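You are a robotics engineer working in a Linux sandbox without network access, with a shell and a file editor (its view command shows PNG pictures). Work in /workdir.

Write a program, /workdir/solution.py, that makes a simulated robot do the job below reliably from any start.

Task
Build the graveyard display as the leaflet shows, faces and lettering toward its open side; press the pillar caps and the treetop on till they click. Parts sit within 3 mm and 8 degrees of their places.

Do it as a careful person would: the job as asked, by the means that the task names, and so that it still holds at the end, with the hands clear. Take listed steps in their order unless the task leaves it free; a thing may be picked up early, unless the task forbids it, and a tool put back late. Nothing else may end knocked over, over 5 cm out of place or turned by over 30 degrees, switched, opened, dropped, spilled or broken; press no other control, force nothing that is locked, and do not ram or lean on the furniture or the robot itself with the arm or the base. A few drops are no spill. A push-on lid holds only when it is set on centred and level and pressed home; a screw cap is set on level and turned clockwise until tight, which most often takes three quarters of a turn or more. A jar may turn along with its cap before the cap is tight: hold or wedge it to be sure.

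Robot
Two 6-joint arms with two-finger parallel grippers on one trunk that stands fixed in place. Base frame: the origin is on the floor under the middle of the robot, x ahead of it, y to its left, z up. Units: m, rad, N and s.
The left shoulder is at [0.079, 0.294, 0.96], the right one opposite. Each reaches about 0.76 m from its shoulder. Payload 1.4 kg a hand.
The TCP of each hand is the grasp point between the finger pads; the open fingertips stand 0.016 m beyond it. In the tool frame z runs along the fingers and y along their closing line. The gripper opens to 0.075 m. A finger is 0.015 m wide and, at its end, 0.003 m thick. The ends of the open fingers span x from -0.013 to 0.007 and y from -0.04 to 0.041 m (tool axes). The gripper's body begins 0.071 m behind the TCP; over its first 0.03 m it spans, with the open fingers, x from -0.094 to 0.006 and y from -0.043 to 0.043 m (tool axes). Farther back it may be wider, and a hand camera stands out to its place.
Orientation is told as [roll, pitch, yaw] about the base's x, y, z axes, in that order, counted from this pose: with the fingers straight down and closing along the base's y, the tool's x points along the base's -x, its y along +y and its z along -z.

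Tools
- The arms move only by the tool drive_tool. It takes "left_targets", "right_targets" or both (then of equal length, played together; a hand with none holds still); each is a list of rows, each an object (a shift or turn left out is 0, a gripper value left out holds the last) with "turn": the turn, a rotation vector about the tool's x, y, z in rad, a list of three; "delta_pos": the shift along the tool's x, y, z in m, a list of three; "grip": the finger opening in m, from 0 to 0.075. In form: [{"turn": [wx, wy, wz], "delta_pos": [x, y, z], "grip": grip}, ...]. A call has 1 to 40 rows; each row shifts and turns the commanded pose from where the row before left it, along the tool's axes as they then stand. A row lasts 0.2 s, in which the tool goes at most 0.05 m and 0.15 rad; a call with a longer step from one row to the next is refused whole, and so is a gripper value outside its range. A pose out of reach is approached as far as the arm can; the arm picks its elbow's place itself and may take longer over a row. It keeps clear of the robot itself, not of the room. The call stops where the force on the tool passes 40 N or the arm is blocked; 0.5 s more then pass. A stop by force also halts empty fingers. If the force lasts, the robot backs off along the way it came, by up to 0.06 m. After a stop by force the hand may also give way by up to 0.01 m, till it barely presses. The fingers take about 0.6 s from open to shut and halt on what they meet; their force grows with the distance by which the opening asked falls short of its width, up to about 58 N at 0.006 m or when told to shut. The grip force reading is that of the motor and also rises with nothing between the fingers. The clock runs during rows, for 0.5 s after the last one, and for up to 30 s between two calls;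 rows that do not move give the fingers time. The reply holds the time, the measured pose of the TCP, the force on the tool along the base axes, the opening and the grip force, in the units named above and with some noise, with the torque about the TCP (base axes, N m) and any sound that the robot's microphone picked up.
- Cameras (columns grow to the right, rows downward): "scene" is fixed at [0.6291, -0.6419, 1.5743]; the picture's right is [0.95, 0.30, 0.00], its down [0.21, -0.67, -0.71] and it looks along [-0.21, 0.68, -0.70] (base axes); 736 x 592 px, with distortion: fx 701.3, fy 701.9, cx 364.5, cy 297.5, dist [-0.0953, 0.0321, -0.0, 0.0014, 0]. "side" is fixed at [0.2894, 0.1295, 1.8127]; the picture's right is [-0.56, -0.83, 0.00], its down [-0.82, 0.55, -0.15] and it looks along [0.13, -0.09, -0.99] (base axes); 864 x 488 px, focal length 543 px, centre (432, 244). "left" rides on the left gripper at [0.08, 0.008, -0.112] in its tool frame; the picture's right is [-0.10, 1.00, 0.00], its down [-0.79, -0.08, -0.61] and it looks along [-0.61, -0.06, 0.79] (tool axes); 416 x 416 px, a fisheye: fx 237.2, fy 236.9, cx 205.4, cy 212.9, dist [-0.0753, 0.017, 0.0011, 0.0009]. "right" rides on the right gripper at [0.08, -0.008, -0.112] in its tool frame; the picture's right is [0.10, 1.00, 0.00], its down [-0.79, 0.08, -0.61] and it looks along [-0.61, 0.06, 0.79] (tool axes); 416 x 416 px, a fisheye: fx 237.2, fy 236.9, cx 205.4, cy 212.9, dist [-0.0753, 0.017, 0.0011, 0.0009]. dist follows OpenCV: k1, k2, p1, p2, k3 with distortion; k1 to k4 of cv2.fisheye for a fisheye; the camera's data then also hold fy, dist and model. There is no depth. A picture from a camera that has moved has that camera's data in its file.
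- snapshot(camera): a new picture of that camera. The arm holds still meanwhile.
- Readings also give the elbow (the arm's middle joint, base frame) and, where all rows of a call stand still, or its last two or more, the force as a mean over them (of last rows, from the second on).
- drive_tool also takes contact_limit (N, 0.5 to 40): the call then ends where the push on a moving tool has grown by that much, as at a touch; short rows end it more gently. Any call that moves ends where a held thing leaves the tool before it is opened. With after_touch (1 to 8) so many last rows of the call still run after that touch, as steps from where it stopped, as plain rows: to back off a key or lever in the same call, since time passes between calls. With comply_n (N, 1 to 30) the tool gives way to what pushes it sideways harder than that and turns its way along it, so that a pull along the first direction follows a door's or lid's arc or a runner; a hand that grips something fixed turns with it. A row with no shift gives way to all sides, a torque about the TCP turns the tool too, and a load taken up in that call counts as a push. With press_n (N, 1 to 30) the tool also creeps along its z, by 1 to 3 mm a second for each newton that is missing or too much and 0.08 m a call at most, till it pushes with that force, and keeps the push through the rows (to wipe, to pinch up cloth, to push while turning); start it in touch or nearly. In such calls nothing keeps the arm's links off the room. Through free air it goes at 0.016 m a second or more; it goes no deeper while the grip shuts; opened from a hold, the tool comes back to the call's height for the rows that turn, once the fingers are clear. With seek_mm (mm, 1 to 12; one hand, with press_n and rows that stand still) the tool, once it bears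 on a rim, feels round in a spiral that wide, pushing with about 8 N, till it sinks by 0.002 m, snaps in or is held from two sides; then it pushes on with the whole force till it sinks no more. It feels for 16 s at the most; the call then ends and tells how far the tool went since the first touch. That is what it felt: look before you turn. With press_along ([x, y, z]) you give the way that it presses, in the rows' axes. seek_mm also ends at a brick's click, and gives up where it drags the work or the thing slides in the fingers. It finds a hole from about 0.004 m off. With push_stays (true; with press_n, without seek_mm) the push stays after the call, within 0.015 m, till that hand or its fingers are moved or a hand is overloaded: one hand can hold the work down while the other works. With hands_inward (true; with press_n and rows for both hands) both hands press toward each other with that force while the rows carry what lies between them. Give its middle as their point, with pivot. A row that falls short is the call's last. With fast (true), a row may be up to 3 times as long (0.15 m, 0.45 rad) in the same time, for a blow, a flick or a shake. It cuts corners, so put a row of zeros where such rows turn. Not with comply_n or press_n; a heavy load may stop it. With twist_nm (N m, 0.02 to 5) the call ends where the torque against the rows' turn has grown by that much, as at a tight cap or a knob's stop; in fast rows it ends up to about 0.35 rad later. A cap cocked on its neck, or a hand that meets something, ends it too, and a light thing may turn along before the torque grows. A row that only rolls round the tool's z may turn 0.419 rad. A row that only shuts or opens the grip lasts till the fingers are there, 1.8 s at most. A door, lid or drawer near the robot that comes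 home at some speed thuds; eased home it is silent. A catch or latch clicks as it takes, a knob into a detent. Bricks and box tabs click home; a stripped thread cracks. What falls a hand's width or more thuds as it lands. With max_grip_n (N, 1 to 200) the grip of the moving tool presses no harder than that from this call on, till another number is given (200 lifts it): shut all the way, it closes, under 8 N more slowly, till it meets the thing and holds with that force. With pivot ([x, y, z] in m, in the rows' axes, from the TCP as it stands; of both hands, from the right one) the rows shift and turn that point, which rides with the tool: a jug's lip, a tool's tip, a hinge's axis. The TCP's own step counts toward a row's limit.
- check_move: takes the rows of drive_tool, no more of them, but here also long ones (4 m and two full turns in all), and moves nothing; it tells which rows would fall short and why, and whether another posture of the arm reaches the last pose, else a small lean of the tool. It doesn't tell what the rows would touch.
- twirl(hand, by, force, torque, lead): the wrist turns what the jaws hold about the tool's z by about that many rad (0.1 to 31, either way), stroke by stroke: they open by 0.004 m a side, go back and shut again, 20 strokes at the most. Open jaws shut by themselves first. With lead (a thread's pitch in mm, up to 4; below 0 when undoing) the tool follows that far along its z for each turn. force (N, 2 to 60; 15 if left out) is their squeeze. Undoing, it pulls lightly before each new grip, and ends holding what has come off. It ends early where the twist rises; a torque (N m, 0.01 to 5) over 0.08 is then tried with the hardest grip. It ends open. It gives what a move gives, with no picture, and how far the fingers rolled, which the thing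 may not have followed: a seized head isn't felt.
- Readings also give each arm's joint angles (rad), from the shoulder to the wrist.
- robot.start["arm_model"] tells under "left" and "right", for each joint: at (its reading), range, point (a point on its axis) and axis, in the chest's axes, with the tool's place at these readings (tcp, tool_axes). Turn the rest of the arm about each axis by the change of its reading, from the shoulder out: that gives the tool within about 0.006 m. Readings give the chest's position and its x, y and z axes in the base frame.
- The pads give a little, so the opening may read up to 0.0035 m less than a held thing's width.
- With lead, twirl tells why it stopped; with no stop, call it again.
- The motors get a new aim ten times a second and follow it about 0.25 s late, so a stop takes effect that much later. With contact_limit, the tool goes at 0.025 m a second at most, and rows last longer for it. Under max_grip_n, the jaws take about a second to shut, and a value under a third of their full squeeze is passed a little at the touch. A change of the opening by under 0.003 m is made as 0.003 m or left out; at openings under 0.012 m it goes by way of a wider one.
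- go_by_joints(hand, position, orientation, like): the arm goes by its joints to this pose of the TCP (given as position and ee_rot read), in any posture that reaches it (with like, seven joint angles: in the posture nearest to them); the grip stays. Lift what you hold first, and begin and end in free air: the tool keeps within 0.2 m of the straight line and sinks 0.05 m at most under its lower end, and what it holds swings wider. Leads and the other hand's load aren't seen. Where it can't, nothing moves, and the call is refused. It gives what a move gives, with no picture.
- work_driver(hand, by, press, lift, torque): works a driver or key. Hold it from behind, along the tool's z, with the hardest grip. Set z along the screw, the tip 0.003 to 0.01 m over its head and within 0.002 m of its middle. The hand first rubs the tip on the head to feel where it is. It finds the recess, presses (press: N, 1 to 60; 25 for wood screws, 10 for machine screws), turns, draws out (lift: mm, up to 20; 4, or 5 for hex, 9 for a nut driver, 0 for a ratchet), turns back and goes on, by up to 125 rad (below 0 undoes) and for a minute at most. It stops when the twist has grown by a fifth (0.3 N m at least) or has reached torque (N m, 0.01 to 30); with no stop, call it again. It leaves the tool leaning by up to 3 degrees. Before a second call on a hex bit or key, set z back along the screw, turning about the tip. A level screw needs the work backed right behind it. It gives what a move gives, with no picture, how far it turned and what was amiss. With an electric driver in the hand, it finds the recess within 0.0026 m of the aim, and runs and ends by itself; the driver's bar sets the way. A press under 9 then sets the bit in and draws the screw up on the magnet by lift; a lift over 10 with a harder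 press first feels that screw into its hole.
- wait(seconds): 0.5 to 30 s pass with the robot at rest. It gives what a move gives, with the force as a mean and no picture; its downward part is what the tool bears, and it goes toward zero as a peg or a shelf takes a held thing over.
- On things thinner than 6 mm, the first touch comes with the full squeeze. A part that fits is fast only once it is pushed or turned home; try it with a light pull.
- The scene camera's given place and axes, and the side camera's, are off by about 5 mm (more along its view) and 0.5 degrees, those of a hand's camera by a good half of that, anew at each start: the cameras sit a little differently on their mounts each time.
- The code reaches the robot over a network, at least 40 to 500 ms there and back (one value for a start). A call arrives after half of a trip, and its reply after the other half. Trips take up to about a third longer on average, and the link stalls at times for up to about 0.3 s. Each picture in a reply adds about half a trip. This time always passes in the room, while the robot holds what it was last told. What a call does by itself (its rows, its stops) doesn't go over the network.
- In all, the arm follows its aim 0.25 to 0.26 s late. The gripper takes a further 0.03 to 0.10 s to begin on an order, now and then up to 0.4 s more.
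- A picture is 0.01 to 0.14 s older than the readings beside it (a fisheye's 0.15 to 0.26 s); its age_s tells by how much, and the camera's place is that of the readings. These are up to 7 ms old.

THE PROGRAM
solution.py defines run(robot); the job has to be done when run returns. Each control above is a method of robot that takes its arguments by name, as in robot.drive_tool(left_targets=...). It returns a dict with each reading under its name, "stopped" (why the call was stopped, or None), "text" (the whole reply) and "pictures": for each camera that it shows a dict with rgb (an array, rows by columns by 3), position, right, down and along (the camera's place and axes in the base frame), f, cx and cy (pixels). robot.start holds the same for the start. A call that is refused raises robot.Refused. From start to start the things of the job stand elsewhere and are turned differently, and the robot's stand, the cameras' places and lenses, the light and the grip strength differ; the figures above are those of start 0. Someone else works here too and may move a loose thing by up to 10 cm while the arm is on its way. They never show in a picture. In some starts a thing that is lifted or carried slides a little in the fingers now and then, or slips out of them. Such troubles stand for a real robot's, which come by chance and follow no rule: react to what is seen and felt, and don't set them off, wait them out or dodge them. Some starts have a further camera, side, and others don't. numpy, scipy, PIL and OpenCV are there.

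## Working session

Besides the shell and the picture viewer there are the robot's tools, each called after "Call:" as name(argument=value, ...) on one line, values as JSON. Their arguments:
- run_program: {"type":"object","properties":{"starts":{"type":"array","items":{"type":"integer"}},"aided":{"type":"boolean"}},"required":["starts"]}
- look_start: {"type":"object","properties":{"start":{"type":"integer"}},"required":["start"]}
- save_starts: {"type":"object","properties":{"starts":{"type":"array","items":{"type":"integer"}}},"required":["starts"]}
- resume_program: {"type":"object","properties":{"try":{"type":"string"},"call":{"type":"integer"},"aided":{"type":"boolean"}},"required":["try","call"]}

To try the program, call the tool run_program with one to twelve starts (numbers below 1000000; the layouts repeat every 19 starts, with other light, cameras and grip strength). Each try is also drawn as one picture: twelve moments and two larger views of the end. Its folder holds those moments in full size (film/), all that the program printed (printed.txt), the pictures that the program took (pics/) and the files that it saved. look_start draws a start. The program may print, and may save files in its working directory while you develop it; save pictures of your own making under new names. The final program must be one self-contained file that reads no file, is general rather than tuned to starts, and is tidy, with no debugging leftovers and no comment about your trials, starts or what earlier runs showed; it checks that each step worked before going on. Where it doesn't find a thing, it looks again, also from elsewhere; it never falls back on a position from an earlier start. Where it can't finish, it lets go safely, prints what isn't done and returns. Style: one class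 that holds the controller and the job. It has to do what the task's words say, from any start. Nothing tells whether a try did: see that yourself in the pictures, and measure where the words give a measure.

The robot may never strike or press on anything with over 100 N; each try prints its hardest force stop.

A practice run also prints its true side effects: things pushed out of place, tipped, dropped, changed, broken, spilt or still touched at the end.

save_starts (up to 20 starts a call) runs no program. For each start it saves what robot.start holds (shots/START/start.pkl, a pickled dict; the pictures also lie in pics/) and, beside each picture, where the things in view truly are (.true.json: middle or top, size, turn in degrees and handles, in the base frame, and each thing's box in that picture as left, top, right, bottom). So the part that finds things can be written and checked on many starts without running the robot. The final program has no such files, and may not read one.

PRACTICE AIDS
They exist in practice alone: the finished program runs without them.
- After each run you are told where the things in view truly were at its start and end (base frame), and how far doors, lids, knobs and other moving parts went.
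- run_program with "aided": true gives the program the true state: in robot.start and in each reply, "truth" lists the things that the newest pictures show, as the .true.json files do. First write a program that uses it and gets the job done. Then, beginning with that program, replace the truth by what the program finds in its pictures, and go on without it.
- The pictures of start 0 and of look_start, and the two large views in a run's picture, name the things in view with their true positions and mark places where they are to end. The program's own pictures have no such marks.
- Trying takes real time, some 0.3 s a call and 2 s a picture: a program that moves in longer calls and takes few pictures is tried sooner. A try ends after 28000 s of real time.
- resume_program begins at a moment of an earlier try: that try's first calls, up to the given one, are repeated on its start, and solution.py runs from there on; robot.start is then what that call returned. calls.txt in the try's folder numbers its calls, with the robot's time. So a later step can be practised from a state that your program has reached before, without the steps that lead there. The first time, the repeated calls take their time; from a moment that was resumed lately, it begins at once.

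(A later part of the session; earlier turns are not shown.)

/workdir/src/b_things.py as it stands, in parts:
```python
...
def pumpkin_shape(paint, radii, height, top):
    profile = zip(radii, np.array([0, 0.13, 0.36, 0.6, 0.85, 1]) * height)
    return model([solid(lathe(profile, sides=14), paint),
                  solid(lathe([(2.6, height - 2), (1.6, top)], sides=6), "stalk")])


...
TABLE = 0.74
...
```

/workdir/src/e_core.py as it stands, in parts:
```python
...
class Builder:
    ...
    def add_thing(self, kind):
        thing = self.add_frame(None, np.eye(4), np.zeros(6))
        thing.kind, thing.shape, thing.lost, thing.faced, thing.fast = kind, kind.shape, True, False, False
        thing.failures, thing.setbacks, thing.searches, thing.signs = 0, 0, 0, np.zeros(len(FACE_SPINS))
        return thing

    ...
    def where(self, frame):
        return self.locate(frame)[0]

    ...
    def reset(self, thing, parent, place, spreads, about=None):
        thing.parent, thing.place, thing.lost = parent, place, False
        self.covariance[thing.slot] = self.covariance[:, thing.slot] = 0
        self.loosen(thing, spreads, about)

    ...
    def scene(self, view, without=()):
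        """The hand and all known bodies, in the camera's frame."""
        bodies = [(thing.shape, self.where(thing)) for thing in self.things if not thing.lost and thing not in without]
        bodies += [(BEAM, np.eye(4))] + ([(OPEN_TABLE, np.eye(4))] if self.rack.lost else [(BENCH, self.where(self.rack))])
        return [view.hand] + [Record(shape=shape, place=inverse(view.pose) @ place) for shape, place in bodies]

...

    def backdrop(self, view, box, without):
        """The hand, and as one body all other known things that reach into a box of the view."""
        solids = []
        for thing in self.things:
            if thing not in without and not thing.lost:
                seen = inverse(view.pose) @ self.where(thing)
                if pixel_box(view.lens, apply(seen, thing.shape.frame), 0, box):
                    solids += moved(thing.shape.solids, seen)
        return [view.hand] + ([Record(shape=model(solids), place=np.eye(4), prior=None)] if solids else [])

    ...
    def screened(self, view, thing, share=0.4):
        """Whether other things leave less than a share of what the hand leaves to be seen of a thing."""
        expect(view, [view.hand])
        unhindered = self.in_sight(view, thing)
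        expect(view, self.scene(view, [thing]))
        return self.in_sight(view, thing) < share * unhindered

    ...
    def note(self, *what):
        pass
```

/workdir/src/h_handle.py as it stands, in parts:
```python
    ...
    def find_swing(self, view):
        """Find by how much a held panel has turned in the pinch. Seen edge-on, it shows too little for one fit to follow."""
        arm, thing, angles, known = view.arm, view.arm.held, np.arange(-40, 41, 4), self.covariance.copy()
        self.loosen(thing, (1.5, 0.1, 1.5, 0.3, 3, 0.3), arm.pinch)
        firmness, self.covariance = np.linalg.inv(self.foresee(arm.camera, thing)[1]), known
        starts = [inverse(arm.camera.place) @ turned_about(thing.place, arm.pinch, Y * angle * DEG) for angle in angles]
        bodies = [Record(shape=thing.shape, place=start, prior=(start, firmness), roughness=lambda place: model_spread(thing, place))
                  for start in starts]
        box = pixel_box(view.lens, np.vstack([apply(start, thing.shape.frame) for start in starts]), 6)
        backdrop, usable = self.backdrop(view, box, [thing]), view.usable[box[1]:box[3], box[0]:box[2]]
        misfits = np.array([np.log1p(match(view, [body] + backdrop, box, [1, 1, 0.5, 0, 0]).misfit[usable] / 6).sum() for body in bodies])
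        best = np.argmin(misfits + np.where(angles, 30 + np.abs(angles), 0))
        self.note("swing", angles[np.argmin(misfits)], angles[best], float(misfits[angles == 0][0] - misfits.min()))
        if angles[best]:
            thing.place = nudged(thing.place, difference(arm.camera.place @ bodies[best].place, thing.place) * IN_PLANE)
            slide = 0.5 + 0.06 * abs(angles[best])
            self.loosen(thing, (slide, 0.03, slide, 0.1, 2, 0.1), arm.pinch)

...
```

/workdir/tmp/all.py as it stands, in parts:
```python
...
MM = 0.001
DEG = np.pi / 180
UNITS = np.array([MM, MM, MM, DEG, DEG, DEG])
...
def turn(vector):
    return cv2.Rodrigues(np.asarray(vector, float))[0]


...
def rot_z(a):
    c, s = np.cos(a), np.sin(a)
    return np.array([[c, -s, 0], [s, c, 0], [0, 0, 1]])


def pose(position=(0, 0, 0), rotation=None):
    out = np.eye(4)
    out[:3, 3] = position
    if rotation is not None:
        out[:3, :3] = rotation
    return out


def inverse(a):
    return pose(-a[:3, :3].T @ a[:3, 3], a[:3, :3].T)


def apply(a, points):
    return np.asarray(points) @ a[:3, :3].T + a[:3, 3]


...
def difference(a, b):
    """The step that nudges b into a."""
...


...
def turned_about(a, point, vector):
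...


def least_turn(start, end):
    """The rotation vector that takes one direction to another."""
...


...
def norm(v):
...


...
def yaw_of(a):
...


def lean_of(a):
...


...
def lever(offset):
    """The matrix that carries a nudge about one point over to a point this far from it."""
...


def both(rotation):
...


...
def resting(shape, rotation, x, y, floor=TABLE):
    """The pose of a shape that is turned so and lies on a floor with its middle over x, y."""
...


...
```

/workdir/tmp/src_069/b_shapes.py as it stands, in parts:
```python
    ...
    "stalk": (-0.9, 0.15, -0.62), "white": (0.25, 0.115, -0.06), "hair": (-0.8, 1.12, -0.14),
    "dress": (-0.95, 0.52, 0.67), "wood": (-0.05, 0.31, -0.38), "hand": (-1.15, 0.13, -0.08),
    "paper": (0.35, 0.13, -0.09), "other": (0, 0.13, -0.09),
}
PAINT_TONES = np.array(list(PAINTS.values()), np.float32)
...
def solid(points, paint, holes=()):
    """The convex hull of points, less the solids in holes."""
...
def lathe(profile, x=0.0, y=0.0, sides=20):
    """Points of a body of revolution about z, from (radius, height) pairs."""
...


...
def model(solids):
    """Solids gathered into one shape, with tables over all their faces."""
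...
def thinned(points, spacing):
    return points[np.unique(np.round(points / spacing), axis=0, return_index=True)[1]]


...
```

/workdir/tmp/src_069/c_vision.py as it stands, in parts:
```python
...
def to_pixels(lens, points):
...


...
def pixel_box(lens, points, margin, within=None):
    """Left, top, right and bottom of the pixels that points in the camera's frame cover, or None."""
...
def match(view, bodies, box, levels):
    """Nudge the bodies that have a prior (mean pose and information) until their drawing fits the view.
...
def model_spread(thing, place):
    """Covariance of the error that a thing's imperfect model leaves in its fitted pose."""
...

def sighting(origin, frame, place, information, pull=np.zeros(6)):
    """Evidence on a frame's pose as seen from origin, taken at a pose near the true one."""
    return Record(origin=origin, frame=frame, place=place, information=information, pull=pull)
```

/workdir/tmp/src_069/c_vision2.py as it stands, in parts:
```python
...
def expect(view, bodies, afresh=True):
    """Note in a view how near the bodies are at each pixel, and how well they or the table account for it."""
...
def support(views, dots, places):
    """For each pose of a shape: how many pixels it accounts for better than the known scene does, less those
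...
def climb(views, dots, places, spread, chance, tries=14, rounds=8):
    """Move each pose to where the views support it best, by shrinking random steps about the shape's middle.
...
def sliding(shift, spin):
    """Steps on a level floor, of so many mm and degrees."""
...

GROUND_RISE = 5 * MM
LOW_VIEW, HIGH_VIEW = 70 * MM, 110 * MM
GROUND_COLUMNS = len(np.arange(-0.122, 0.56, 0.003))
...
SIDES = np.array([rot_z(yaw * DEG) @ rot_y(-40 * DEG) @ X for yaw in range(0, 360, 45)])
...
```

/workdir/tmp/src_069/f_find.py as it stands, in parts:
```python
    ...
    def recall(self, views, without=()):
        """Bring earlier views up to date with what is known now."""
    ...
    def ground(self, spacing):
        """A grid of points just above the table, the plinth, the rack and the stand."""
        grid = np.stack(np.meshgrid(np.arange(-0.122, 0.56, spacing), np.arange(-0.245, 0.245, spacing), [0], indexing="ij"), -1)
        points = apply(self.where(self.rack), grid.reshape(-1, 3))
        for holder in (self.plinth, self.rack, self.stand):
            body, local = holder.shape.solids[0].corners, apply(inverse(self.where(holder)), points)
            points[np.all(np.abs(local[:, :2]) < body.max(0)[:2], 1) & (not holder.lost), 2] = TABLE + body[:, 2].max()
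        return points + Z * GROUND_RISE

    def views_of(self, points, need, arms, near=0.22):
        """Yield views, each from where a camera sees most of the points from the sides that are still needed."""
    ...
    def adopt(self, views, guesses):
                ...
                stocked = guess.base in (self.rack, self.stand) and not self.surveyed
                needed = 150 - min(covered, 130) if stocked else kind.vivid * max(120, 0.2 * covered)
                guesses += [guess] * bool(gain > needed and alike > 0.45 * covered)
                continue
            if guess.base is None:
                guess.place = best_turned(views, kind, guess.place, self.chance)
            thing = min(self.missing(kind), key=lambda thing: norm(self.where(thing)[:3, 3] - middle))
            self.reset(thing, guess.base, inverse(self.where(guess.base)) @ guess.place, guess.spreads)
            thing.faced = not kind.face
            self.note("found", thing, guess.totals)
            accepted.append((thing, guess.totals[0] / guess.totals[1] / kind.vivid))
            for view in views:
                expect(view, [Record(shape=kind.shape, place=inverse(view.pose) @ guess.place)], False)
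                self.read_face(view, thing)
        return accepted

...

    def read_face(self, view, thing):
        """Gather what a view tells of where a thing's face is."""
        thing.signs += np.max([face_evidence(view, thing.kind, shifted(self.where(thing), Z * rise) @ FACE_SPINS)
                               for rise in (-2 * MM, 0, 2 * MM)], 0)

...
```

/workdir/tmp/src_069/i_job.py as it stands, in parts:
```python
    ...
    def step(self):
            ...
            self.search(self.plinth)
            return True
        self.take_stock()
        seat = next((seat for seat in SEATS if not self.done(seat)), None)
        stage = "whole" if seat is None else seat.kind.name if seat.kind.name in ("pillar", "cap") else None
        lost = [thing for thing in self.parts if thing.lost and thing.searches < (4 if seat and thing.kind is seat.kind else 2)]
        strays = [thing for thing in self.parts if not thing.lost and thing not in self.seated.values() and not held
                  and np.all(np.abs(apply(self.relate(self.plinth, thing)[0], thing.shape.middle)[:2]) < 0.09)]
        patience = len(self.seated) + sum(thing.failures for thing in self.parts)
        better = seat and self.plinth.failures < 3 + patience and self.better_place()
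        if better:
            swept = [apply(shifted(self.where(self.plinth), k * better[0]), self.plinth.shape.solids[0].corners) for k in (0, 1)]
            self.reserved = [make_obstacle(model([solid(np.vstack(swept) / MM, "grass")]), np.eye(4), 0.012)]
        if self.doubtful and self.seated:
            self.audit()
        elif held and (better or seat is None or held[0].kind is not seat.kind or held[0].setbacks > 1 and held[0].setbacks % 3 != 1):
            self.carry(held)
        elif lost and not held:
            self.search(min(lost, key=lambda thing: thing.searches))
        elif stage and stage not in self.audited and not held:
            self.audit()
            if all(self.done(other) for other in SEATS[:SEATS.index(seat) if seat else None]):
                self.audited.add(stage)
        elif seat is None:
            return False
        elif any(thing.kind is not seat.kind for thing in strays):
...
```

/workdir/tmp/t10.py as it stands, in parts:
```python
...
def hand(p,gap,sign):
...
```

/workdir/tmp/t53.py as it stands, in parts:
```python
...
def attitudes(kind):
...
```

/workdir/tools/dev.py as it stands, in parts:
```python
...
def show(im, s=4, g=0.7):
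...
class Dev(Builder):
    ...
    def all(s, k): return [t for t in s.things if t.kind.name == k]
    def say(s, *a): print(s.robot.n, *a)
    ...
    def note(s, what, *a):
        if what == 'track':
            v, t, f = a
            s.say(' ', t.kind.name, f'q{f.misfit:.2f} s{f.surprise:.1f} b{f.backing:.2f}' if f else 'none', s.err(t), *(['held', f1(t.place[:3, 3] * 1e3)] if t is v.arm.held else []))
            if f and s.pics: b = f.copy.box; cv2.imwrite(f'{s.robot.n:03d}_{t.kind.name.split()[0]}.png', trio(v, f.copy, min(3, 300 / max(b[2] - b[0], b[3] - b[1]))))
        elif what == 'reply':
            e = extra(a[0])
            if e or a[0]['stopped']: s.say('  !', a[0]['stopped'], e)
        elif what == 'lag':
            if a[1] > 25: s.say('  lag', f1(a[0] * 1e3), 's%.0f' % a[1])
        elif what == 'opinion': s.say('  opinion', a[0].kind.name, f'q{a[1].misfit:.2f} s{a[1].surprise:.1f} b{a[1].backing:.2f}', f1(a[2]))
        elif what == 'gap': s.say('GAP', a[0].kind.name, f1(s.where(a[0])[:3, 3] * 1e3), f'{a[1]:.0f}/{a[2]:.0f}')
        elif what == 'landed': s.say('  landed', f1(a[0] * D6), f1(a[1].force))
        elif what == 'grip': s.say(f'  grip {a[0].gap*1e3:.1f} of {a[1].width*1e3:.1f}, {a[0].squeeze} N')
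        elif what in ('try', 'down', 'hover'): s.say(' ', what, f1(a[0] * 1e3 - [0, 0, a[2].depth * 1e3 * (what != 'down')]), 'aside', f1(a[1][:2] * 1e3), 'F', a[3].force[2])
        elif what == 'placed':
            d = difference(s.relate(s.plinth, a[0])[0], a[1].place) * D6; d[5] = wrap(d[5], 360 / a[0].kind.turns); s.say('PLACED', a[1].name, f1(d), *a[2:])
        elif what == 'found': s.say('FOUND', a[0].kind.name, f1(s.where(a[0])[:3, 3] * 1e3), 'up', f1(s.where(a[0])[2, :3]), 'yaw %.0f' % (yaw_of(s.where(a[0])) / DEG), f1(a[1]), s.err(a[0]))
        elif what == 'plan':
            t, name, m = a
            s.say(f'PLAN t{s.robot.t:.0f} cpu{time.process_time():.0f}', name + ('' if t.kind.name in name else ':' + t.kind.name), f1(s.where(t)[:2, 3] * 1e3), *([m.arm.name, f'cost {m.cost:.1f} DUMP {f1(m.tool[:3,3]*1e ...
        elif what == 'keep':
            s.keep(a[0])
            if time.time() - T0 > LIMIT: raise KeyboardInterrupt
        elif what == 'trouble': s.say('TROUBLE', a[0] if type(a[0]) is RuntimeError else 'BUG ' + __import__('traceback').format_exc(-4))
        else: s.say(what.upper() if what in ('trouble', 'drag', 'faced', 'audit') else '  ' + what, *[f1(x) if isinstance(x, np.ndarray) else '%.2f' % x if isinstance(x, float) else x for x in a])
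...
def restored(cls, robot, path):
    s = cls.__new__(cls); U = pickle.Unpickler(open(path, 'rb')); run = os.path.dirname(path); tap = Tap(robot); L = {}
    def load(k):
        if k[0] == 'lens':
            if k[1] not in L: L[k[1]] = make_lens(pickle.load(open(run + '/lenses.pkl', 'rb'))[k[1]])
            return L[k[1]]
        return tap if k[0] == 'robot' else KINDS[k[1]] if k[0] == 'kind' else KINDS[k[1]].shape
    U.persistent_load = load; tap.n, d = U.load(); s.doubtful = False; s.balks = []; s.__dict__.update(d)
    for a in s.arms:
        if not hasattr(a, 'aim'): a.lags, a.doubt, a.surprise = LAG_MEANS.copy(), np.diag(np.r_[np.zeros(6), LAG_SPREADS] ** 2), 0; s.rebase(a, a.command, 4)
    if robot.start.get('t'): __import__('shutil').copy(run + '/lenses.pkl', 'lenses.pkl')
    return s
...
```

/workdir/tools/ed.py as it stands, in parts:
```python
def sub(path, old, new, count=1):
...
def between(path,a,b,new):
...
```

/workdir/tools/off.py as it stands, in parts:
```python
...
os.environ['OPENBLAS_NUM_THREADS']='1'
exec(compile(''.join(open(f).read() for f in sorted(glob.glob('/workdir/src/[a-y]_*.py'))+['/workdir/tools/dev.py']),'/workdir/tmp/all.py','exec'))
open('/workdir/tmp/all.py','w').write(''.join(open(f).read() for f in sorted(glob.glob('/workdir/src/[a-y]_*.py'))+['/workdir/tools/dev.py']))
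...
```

View /workdir/tmp/a.png

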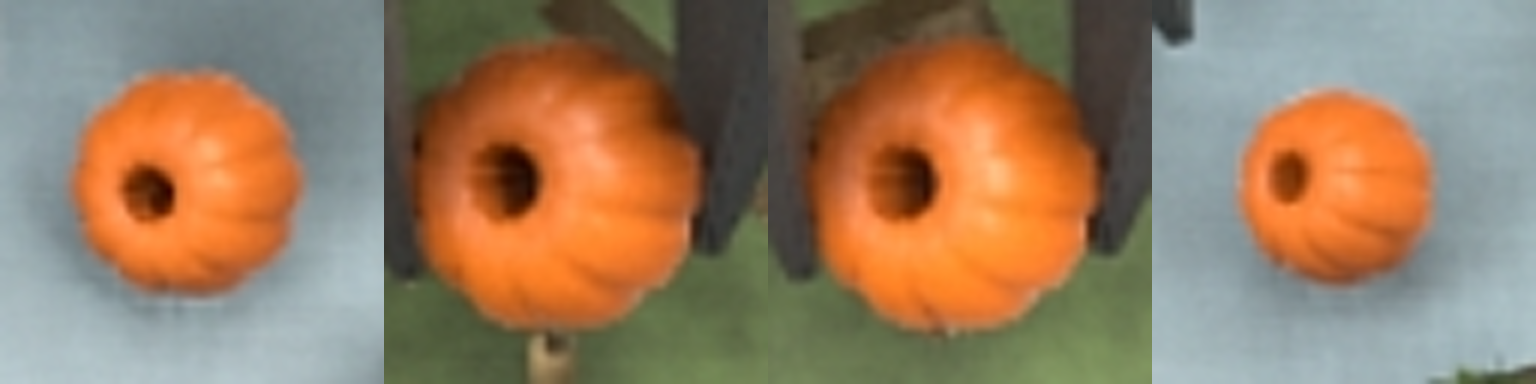

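```bash
cd /workdir && cp -r src tmp/src_071 && PYTHONPATH=tools python - <<'E'
from ed import *
sub('src/b_shapes.py','''"hand": (-1.15, 0.13, -0.08),
''','''"hand": (-1.15, 0.13, -0.08),
    "orange pit": (-1.15, 0.92, -1.15), "yellow pit": (-0.9, 0.35, -1.3),
''')
sub('src/b_things.py','''    return model([solid(lathe(profile, sides=14), paint),
''','''    return model([solid(lathe(profile, sides=14), paint, [solid(lathe([(3.7, -3), (3.7, 12)], sides=10), paint + " pit")]),
''')
sub('src/f_find.py','''        points = apply(self.where(self.rack), grid.reshape(-1, 3))
        for holder''','''        return self.grounded(apply(self.where(self.rack), grid.reshape(-1, 3))) + Z * GROUND_RISE

    def grounded(self, points):
        """The points of the table, the plinth, the rack or the stand that lie under these."""
        points = points * [1, 1, 0] + Z * TABLE
        for holder''')
sub('src/f_find.py','''        return points + Z * GROUND_RISE
''','''        return points
''')
sub('src/f_find.py','''    def read_face(self, view, thing):''','''    def attitudes(self, views, thing):
        """Guesses at how a part may lie on its spot: on each of its sides and turned every way, or as it was first seen."""
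        kind, place = thing.kind, self.where(thing)
        middle = apply(place, kind.shape.middle)
        spot, guesses = self.grounded(middle[None])[0], []
        for up in kind.rests:
            upright = up is kind.rests[0]
            turns = [rot_z(yaw * DEG) @ turn(least_turn(up, Z)) for yaw in np.arange(0, 360 / (kind.turns if upright else 1), 24)]
            places = climb(views, kind.dots, np.array([resting(kind.shape, r, *spot) for r in turns]), sliding(3, 5), self.chance, 12, 5)
            guesses += [Record(place=place, cost=0, spreads=(2, 2, 1.5, 1, 1, 10) if upright else (2, 2, 1.5, 8, 8, 10)) for place in places]
        gains, covered, _ = support(views, kind.dots, np.array([guess.place for guess in guesses]))
        guesses = [guesses[k] for k in np.argsort(-gains) if gains[k] > gains.max() - 0.3 * covered.mean()]
        spins = [turned_about(place, middle, place[:3, :3] @ axis * np.pi) for axis in (0 * X, X, Y, Z)]
        return guesses + [Record(place=place, cost=ODD_ATTITUDE, spreads=(2, 2, 2, 10, 10, 10)) for place in spins]

    def size_up(self, thing):
        """Find how a part lies: look at it from near by, and keep the guess whose drawing fits all these views best."""
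        self.busy, kind, views = thing, thing.kind, []
        aim = apply(self.where(thing), kind.shape.middle) + Z * 0.012
        for view in islice(self.views_of(aim[None], np.ones((1, len(SIDES))), self.arms, 0.13 + kind.shape.radius), 3):
            views += [view] * (not thing.lost and not self.screened(view, thing))
        thing.sized = True
        if thing.lost or not views:
            return
        self.recall(views, [thing])
        guesses = self.attitudes(views, thing)
        for guess in guesses:
            guess.spread = about_middle(kind.shape, guess.place, guess.spreads)
        for view in views:
            turning, starts = both(view.pose[:3, :3]), [inverse(view.pose) @ guess.place for guess in guesses]
            priors = [(start, np.linalg.inv(turning.T @ guess.spread @ turning)) for start, guess in zip(starts, guesses)]
            for guess, body in zip(guesses, self.contest(view, thing, priors, [1.5, 1, 1, 0.5, 0, 0])):
                step, firmness = difference(body.place, body.prior[0]), body.prior[1]
                guess.cost += body.misfit + step @ firmness @ step
                guess.place = view.pose @ body.place
                guess.spread = (turning @ np.linalg.inv(firmness + body.evidence.information) @ turning.T
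                                + about_middle(kind.shape, guess.place, (1, 1, 1, 1, 1, 1)))
        best = min(guesses, key=lambda guess: guess.cost)
        self.note("sized", thing, guesses, views)
        upright, middle = lean_of(best.place) < 6 * DEG, apply(best.place, kind.shape.middle)
        if upright:
            best.place = resting(kind.shape, rot_z(yaw_of(best.place)), *self.grounded(middle[None])[0])
        self.reset(thing, None, best.place, (1.5, 1.5, 0.1, 0.1, 0.1, 5) if upright else (1.5, 1.5, 1, 4, 4, 4), middle)
        thing.faced, thing.signs = not kind.face, 0 * thing.signs
        for view in views:
            expect(view, self.scene(view))
            self.read_face(view, thing)

    def read_face(self, view, thing):''')
sub('src/e_core.py','''    def backdrop(self, view, box, without):''','''    def contest(self, view, thing, priors, levels):
        """Fit a thing to a view from each of several priors. Gives the bodies, with misfits that can be compared."""
        bodies = [Record(shape=thing.shape, place=prior[0], prior=prior, roughness=lambda place: model_spread(thing, place))
                  for prior in priors]
        box = pixel_box(view.lens, np.vstack([apply(body.place, thing.shape.frame) for body in bodies]), 6)
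        backdrop, usable = self.backdrop(view, box, [thing]), view.usable[box[1]:box[3], box[0]:box[2]]
        for body in bodies:
            body.misfit = np.log1p(match(view, [body] + backdrop, box, levels).misfit[usable] / 6).sum()
        return bodies

    def backdrop(self, view, box, without):''')
between('src/h_handle.py','''        bodies = [Record(shape=thing.shape, place=start, prior=(start, firmness)''','''        best = np.argmin(misfits''','''        bodies = self.contest(view, thing, [(start, firmness) for start in starts], [1, 1, 0.5, 0, 0])
        misfits = np.array([body.misfit for body in bodies])
''')
sub('src/c_vision.py','''def sighting(origin''','''def about_middle(shape, place, spreads):
    """Covariance of a shape's pose if it may shift by so many mm and turn about its middle by so many degrees."""
    back = lever(-place[:3, :3] @ shape.middle)
    return back @ np.diag((spreads * UNITS) ** 2) @ back.T


def sighting(origin''')
sub('src/c_vision2.py','''GROUND_RISE = 5 * MM
''','''ODD_ATTITUDE = 12
GROUND_RISE = 5 * MM
''')
sub('src/e_core.py','''thing.lost, thing.faced, thing.fast = kind, kind.shape, True, False, False
''','''thing.lost = kind, kind.shape, True
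        thing.sized = thing.faced = thing.fast = False
''')
sub('src/f_find.py','''            thing.faced = not kind.face
''','''            thing.faced, thing.sized = not kind.face, guess.base is not None or not self.surveyed and guess.weight == 1
''')
sub('src/i_job.py','''        patience = len''','''        unsized = [thing for thing in self.parts if not thing.lost and not thing.sized and thing.parent is None]
        patience = len''')
sub('src/i_job.py','''        elif lost and not held:''','''        elif unsized and not held:
            self.size_up(unsized[0])
        elif lost and not held:''')
sub('tools/dev.py','''        elif what == 'plan':''','''        elif what == 'sized':
            t, gs, vs = a; gs = sorted(gs, key=lambda g: g.cost); out = []
            for g in gs:
                if all(norm(g.place[:3, 2] - o.place[:3, 2]) > .5 or t.kind.turns == 1 and norm(g.place[:3, 0] - o.place[:3, 0]) > .9 for o in out): out.append(g)
            s.say('SIZED', t.kind.name, len(vs), 'views', len(gs), 'was %.0f' % (lean_of(s.where(t)) / DEG), ' | '.join('%.0f@%.0f c%.0f%s' % (lean_of(g.place) / DEG, np.arctan2(g.place[1, 2], g.place[0, 2]) / DEG, g.cost, '?' * (g.spreads[2] == 2)) for g in out[:4]))
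            ims = []
            for v in vs:
                b = Record(shape=t.shape, place=inverse(v.pose) @ gs[0].place); b.prior = (b.place, np.linalg.inv(np.diag((np.array([2, 2, 2, .1, .1, .1]) * UNITS) ** 2))); b.roughness = lambda p: model_spread(t, p)
                u = to_pixels(v.lens, apply(b.place, t.shape.middle)).astype(int); r = int(t.shape.radius * 237 / norm(b.place[:3, 3])) + 6
                box = (max(u[0] - r, 0), max(u[1] - r, 0), min(u[0] + r, 416), min(u[1] + r, 416)); c = match(v, [b] + s.backdrop(v, box, [t]), box, [1, 0, 0])
                ims.append(np.vstack([cv2.resize(show(x, 1), (130, 130), interpolation=cv2.INTER_CUBIC) for x in (v.image[box[1]:box[3], box[0]:box[2]], c.painting)]))
            cv2.imwrite(f'sized_{s.robot.n:04d}_{t.kind.name.split()[0]}.png', np.hstack(ims + [0 * ims[0]] * (3 - len(ims))))
            pickle.dump([(v.arm.name, v.pose, v.image.astype(np.uint8), v.hand.place, v.usable, v.from_rack) for v in vs], open(f'sized_{s.robot.n:04d}.pkl', 'wb'))
        elif what == 'plan':''')
sub('tools/dev.py','''    for a in s.arms:
        if not hasattr(a, 'aim')''','''    for t in s.things: t.sized = getattr(t, 'sized', True)
    for a in s.arms:
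        if not hasattr(a, 'aim')''')
E
sed -n '/def find_swing/,/def put_down/p' src/h_handle.py; cat tools/ed.py
```

```text
    def find_swing(self, view):
        """Find by how much a held panel has turned in the pinch. Seen edge-on, it shows too little for one fit to follow."""
        arm, thing, angles, known = view.arm, view.arm.held, np.arange(-40, 41, 4), self.covariance.copy()
        self.loosen(thing, (1.5, 0.1, 1.5, 0.3, 3, 0.3), arm.pinch)
        firmness, self.covariance = np.linalg.inv(self.foresee(arm.camera, thing)[1]), known
        starts = [inverse(arm.camera.place) @ turned_about(thing.place, arm.pinch, Y * angle * DEG) for angle in angles]
        bodies = self.contest(view, thing, [(start, firmness) for start in starts], [1, 1, 0.5, 0, 0])
        misfits = np.array([body.misfit for body in bodies])
        best = np.argmin(misfits + np.where(angles, 30 + np.abs(angles), 0))
        self.note("swing", angles[np.argmin(misfits)], angles[best], float(misfits[angles == 0][0] - misfits.min()))
        if angles[best]:
            thing.place = nudged(thing.place, difference(arm.camera.place @ bodies[best].place, thing.place) * IN_PLANE)
            slide = 0.5 + 0.06 * abs(angles[best])
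            self.loosen(thing, (slide, 0.03, slide, 0.1, 2, 0.1), arm.pinch)

    def put_down(self, thing, move):
def sub(path, old, new, count=1):
    path='/workdir/src/'+path if '/' not in path else path
    s=open(path).read(); assert s.count(old)>=1,(path,old); open(path,'w').write(s.replace(old,new,count))
def between(path,a,b,new):
    path='/workdir/src/'+path if '/' not in path else path
    s=open(path).read(); i=s.index(a); j=s.index(b,i+1) if b else len(s); open(path,'w').write(s[:i]+new+s[j:])
```

```bash
cd /workdir && wc -l src/* && ls tmp | tail -80
```

```text
     6 src/_head.txt
   105 src/a_geometry.py
   122 src/b_shapes.py
   235 src/b_things.py
   289 src/c_vision.py
   174 src/c_vision2.py
   115 src/d_arms.py
   202 src/d_grasps.py
   445 src/e_core.py
   402 src/f_find.py
   362 src/g_plan.py
   461 src/h_handle.py
   262 src/i_job.py
     4 src/z_run.py
  3184 total
t219.py
t22.py
t23.py
t230.py
t24.py
t240.py
t25.py
t250.py
t251.py
t26.py
t27.py
t28.py
t29.py
t3.py
t30.py
t300.py
t301.py
t302.py
t303.py
t304.py
t305.py
t306.py
t307.py
t308.py
t4.py
t40.py
t41.py
t42.py
t43.py
t44.py
t5.py
t50.py
t51.py
t52.py
t53.py
t54.py
t55.py
t56.py
t57.py
t6.py
t60.py
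t61.py
t62.py
t7.py
t70.py
t71.py
t72.py
t73.py
t74.py
t75.py
t76.py
t77.py
t78.py
t79.py
t8.py
t80.py
t81.py
t82.py
t83.py
t84.py
t85.py
t86.py
t87.py
t88.py
t89.py
t9.py
t90.py
t91.py
t92.py
t93.py
t94.py
t95.py
t96.py
t97.py
t98.py
treeF.pkl
true070.txt
v.py
v2.py
v3.py
```

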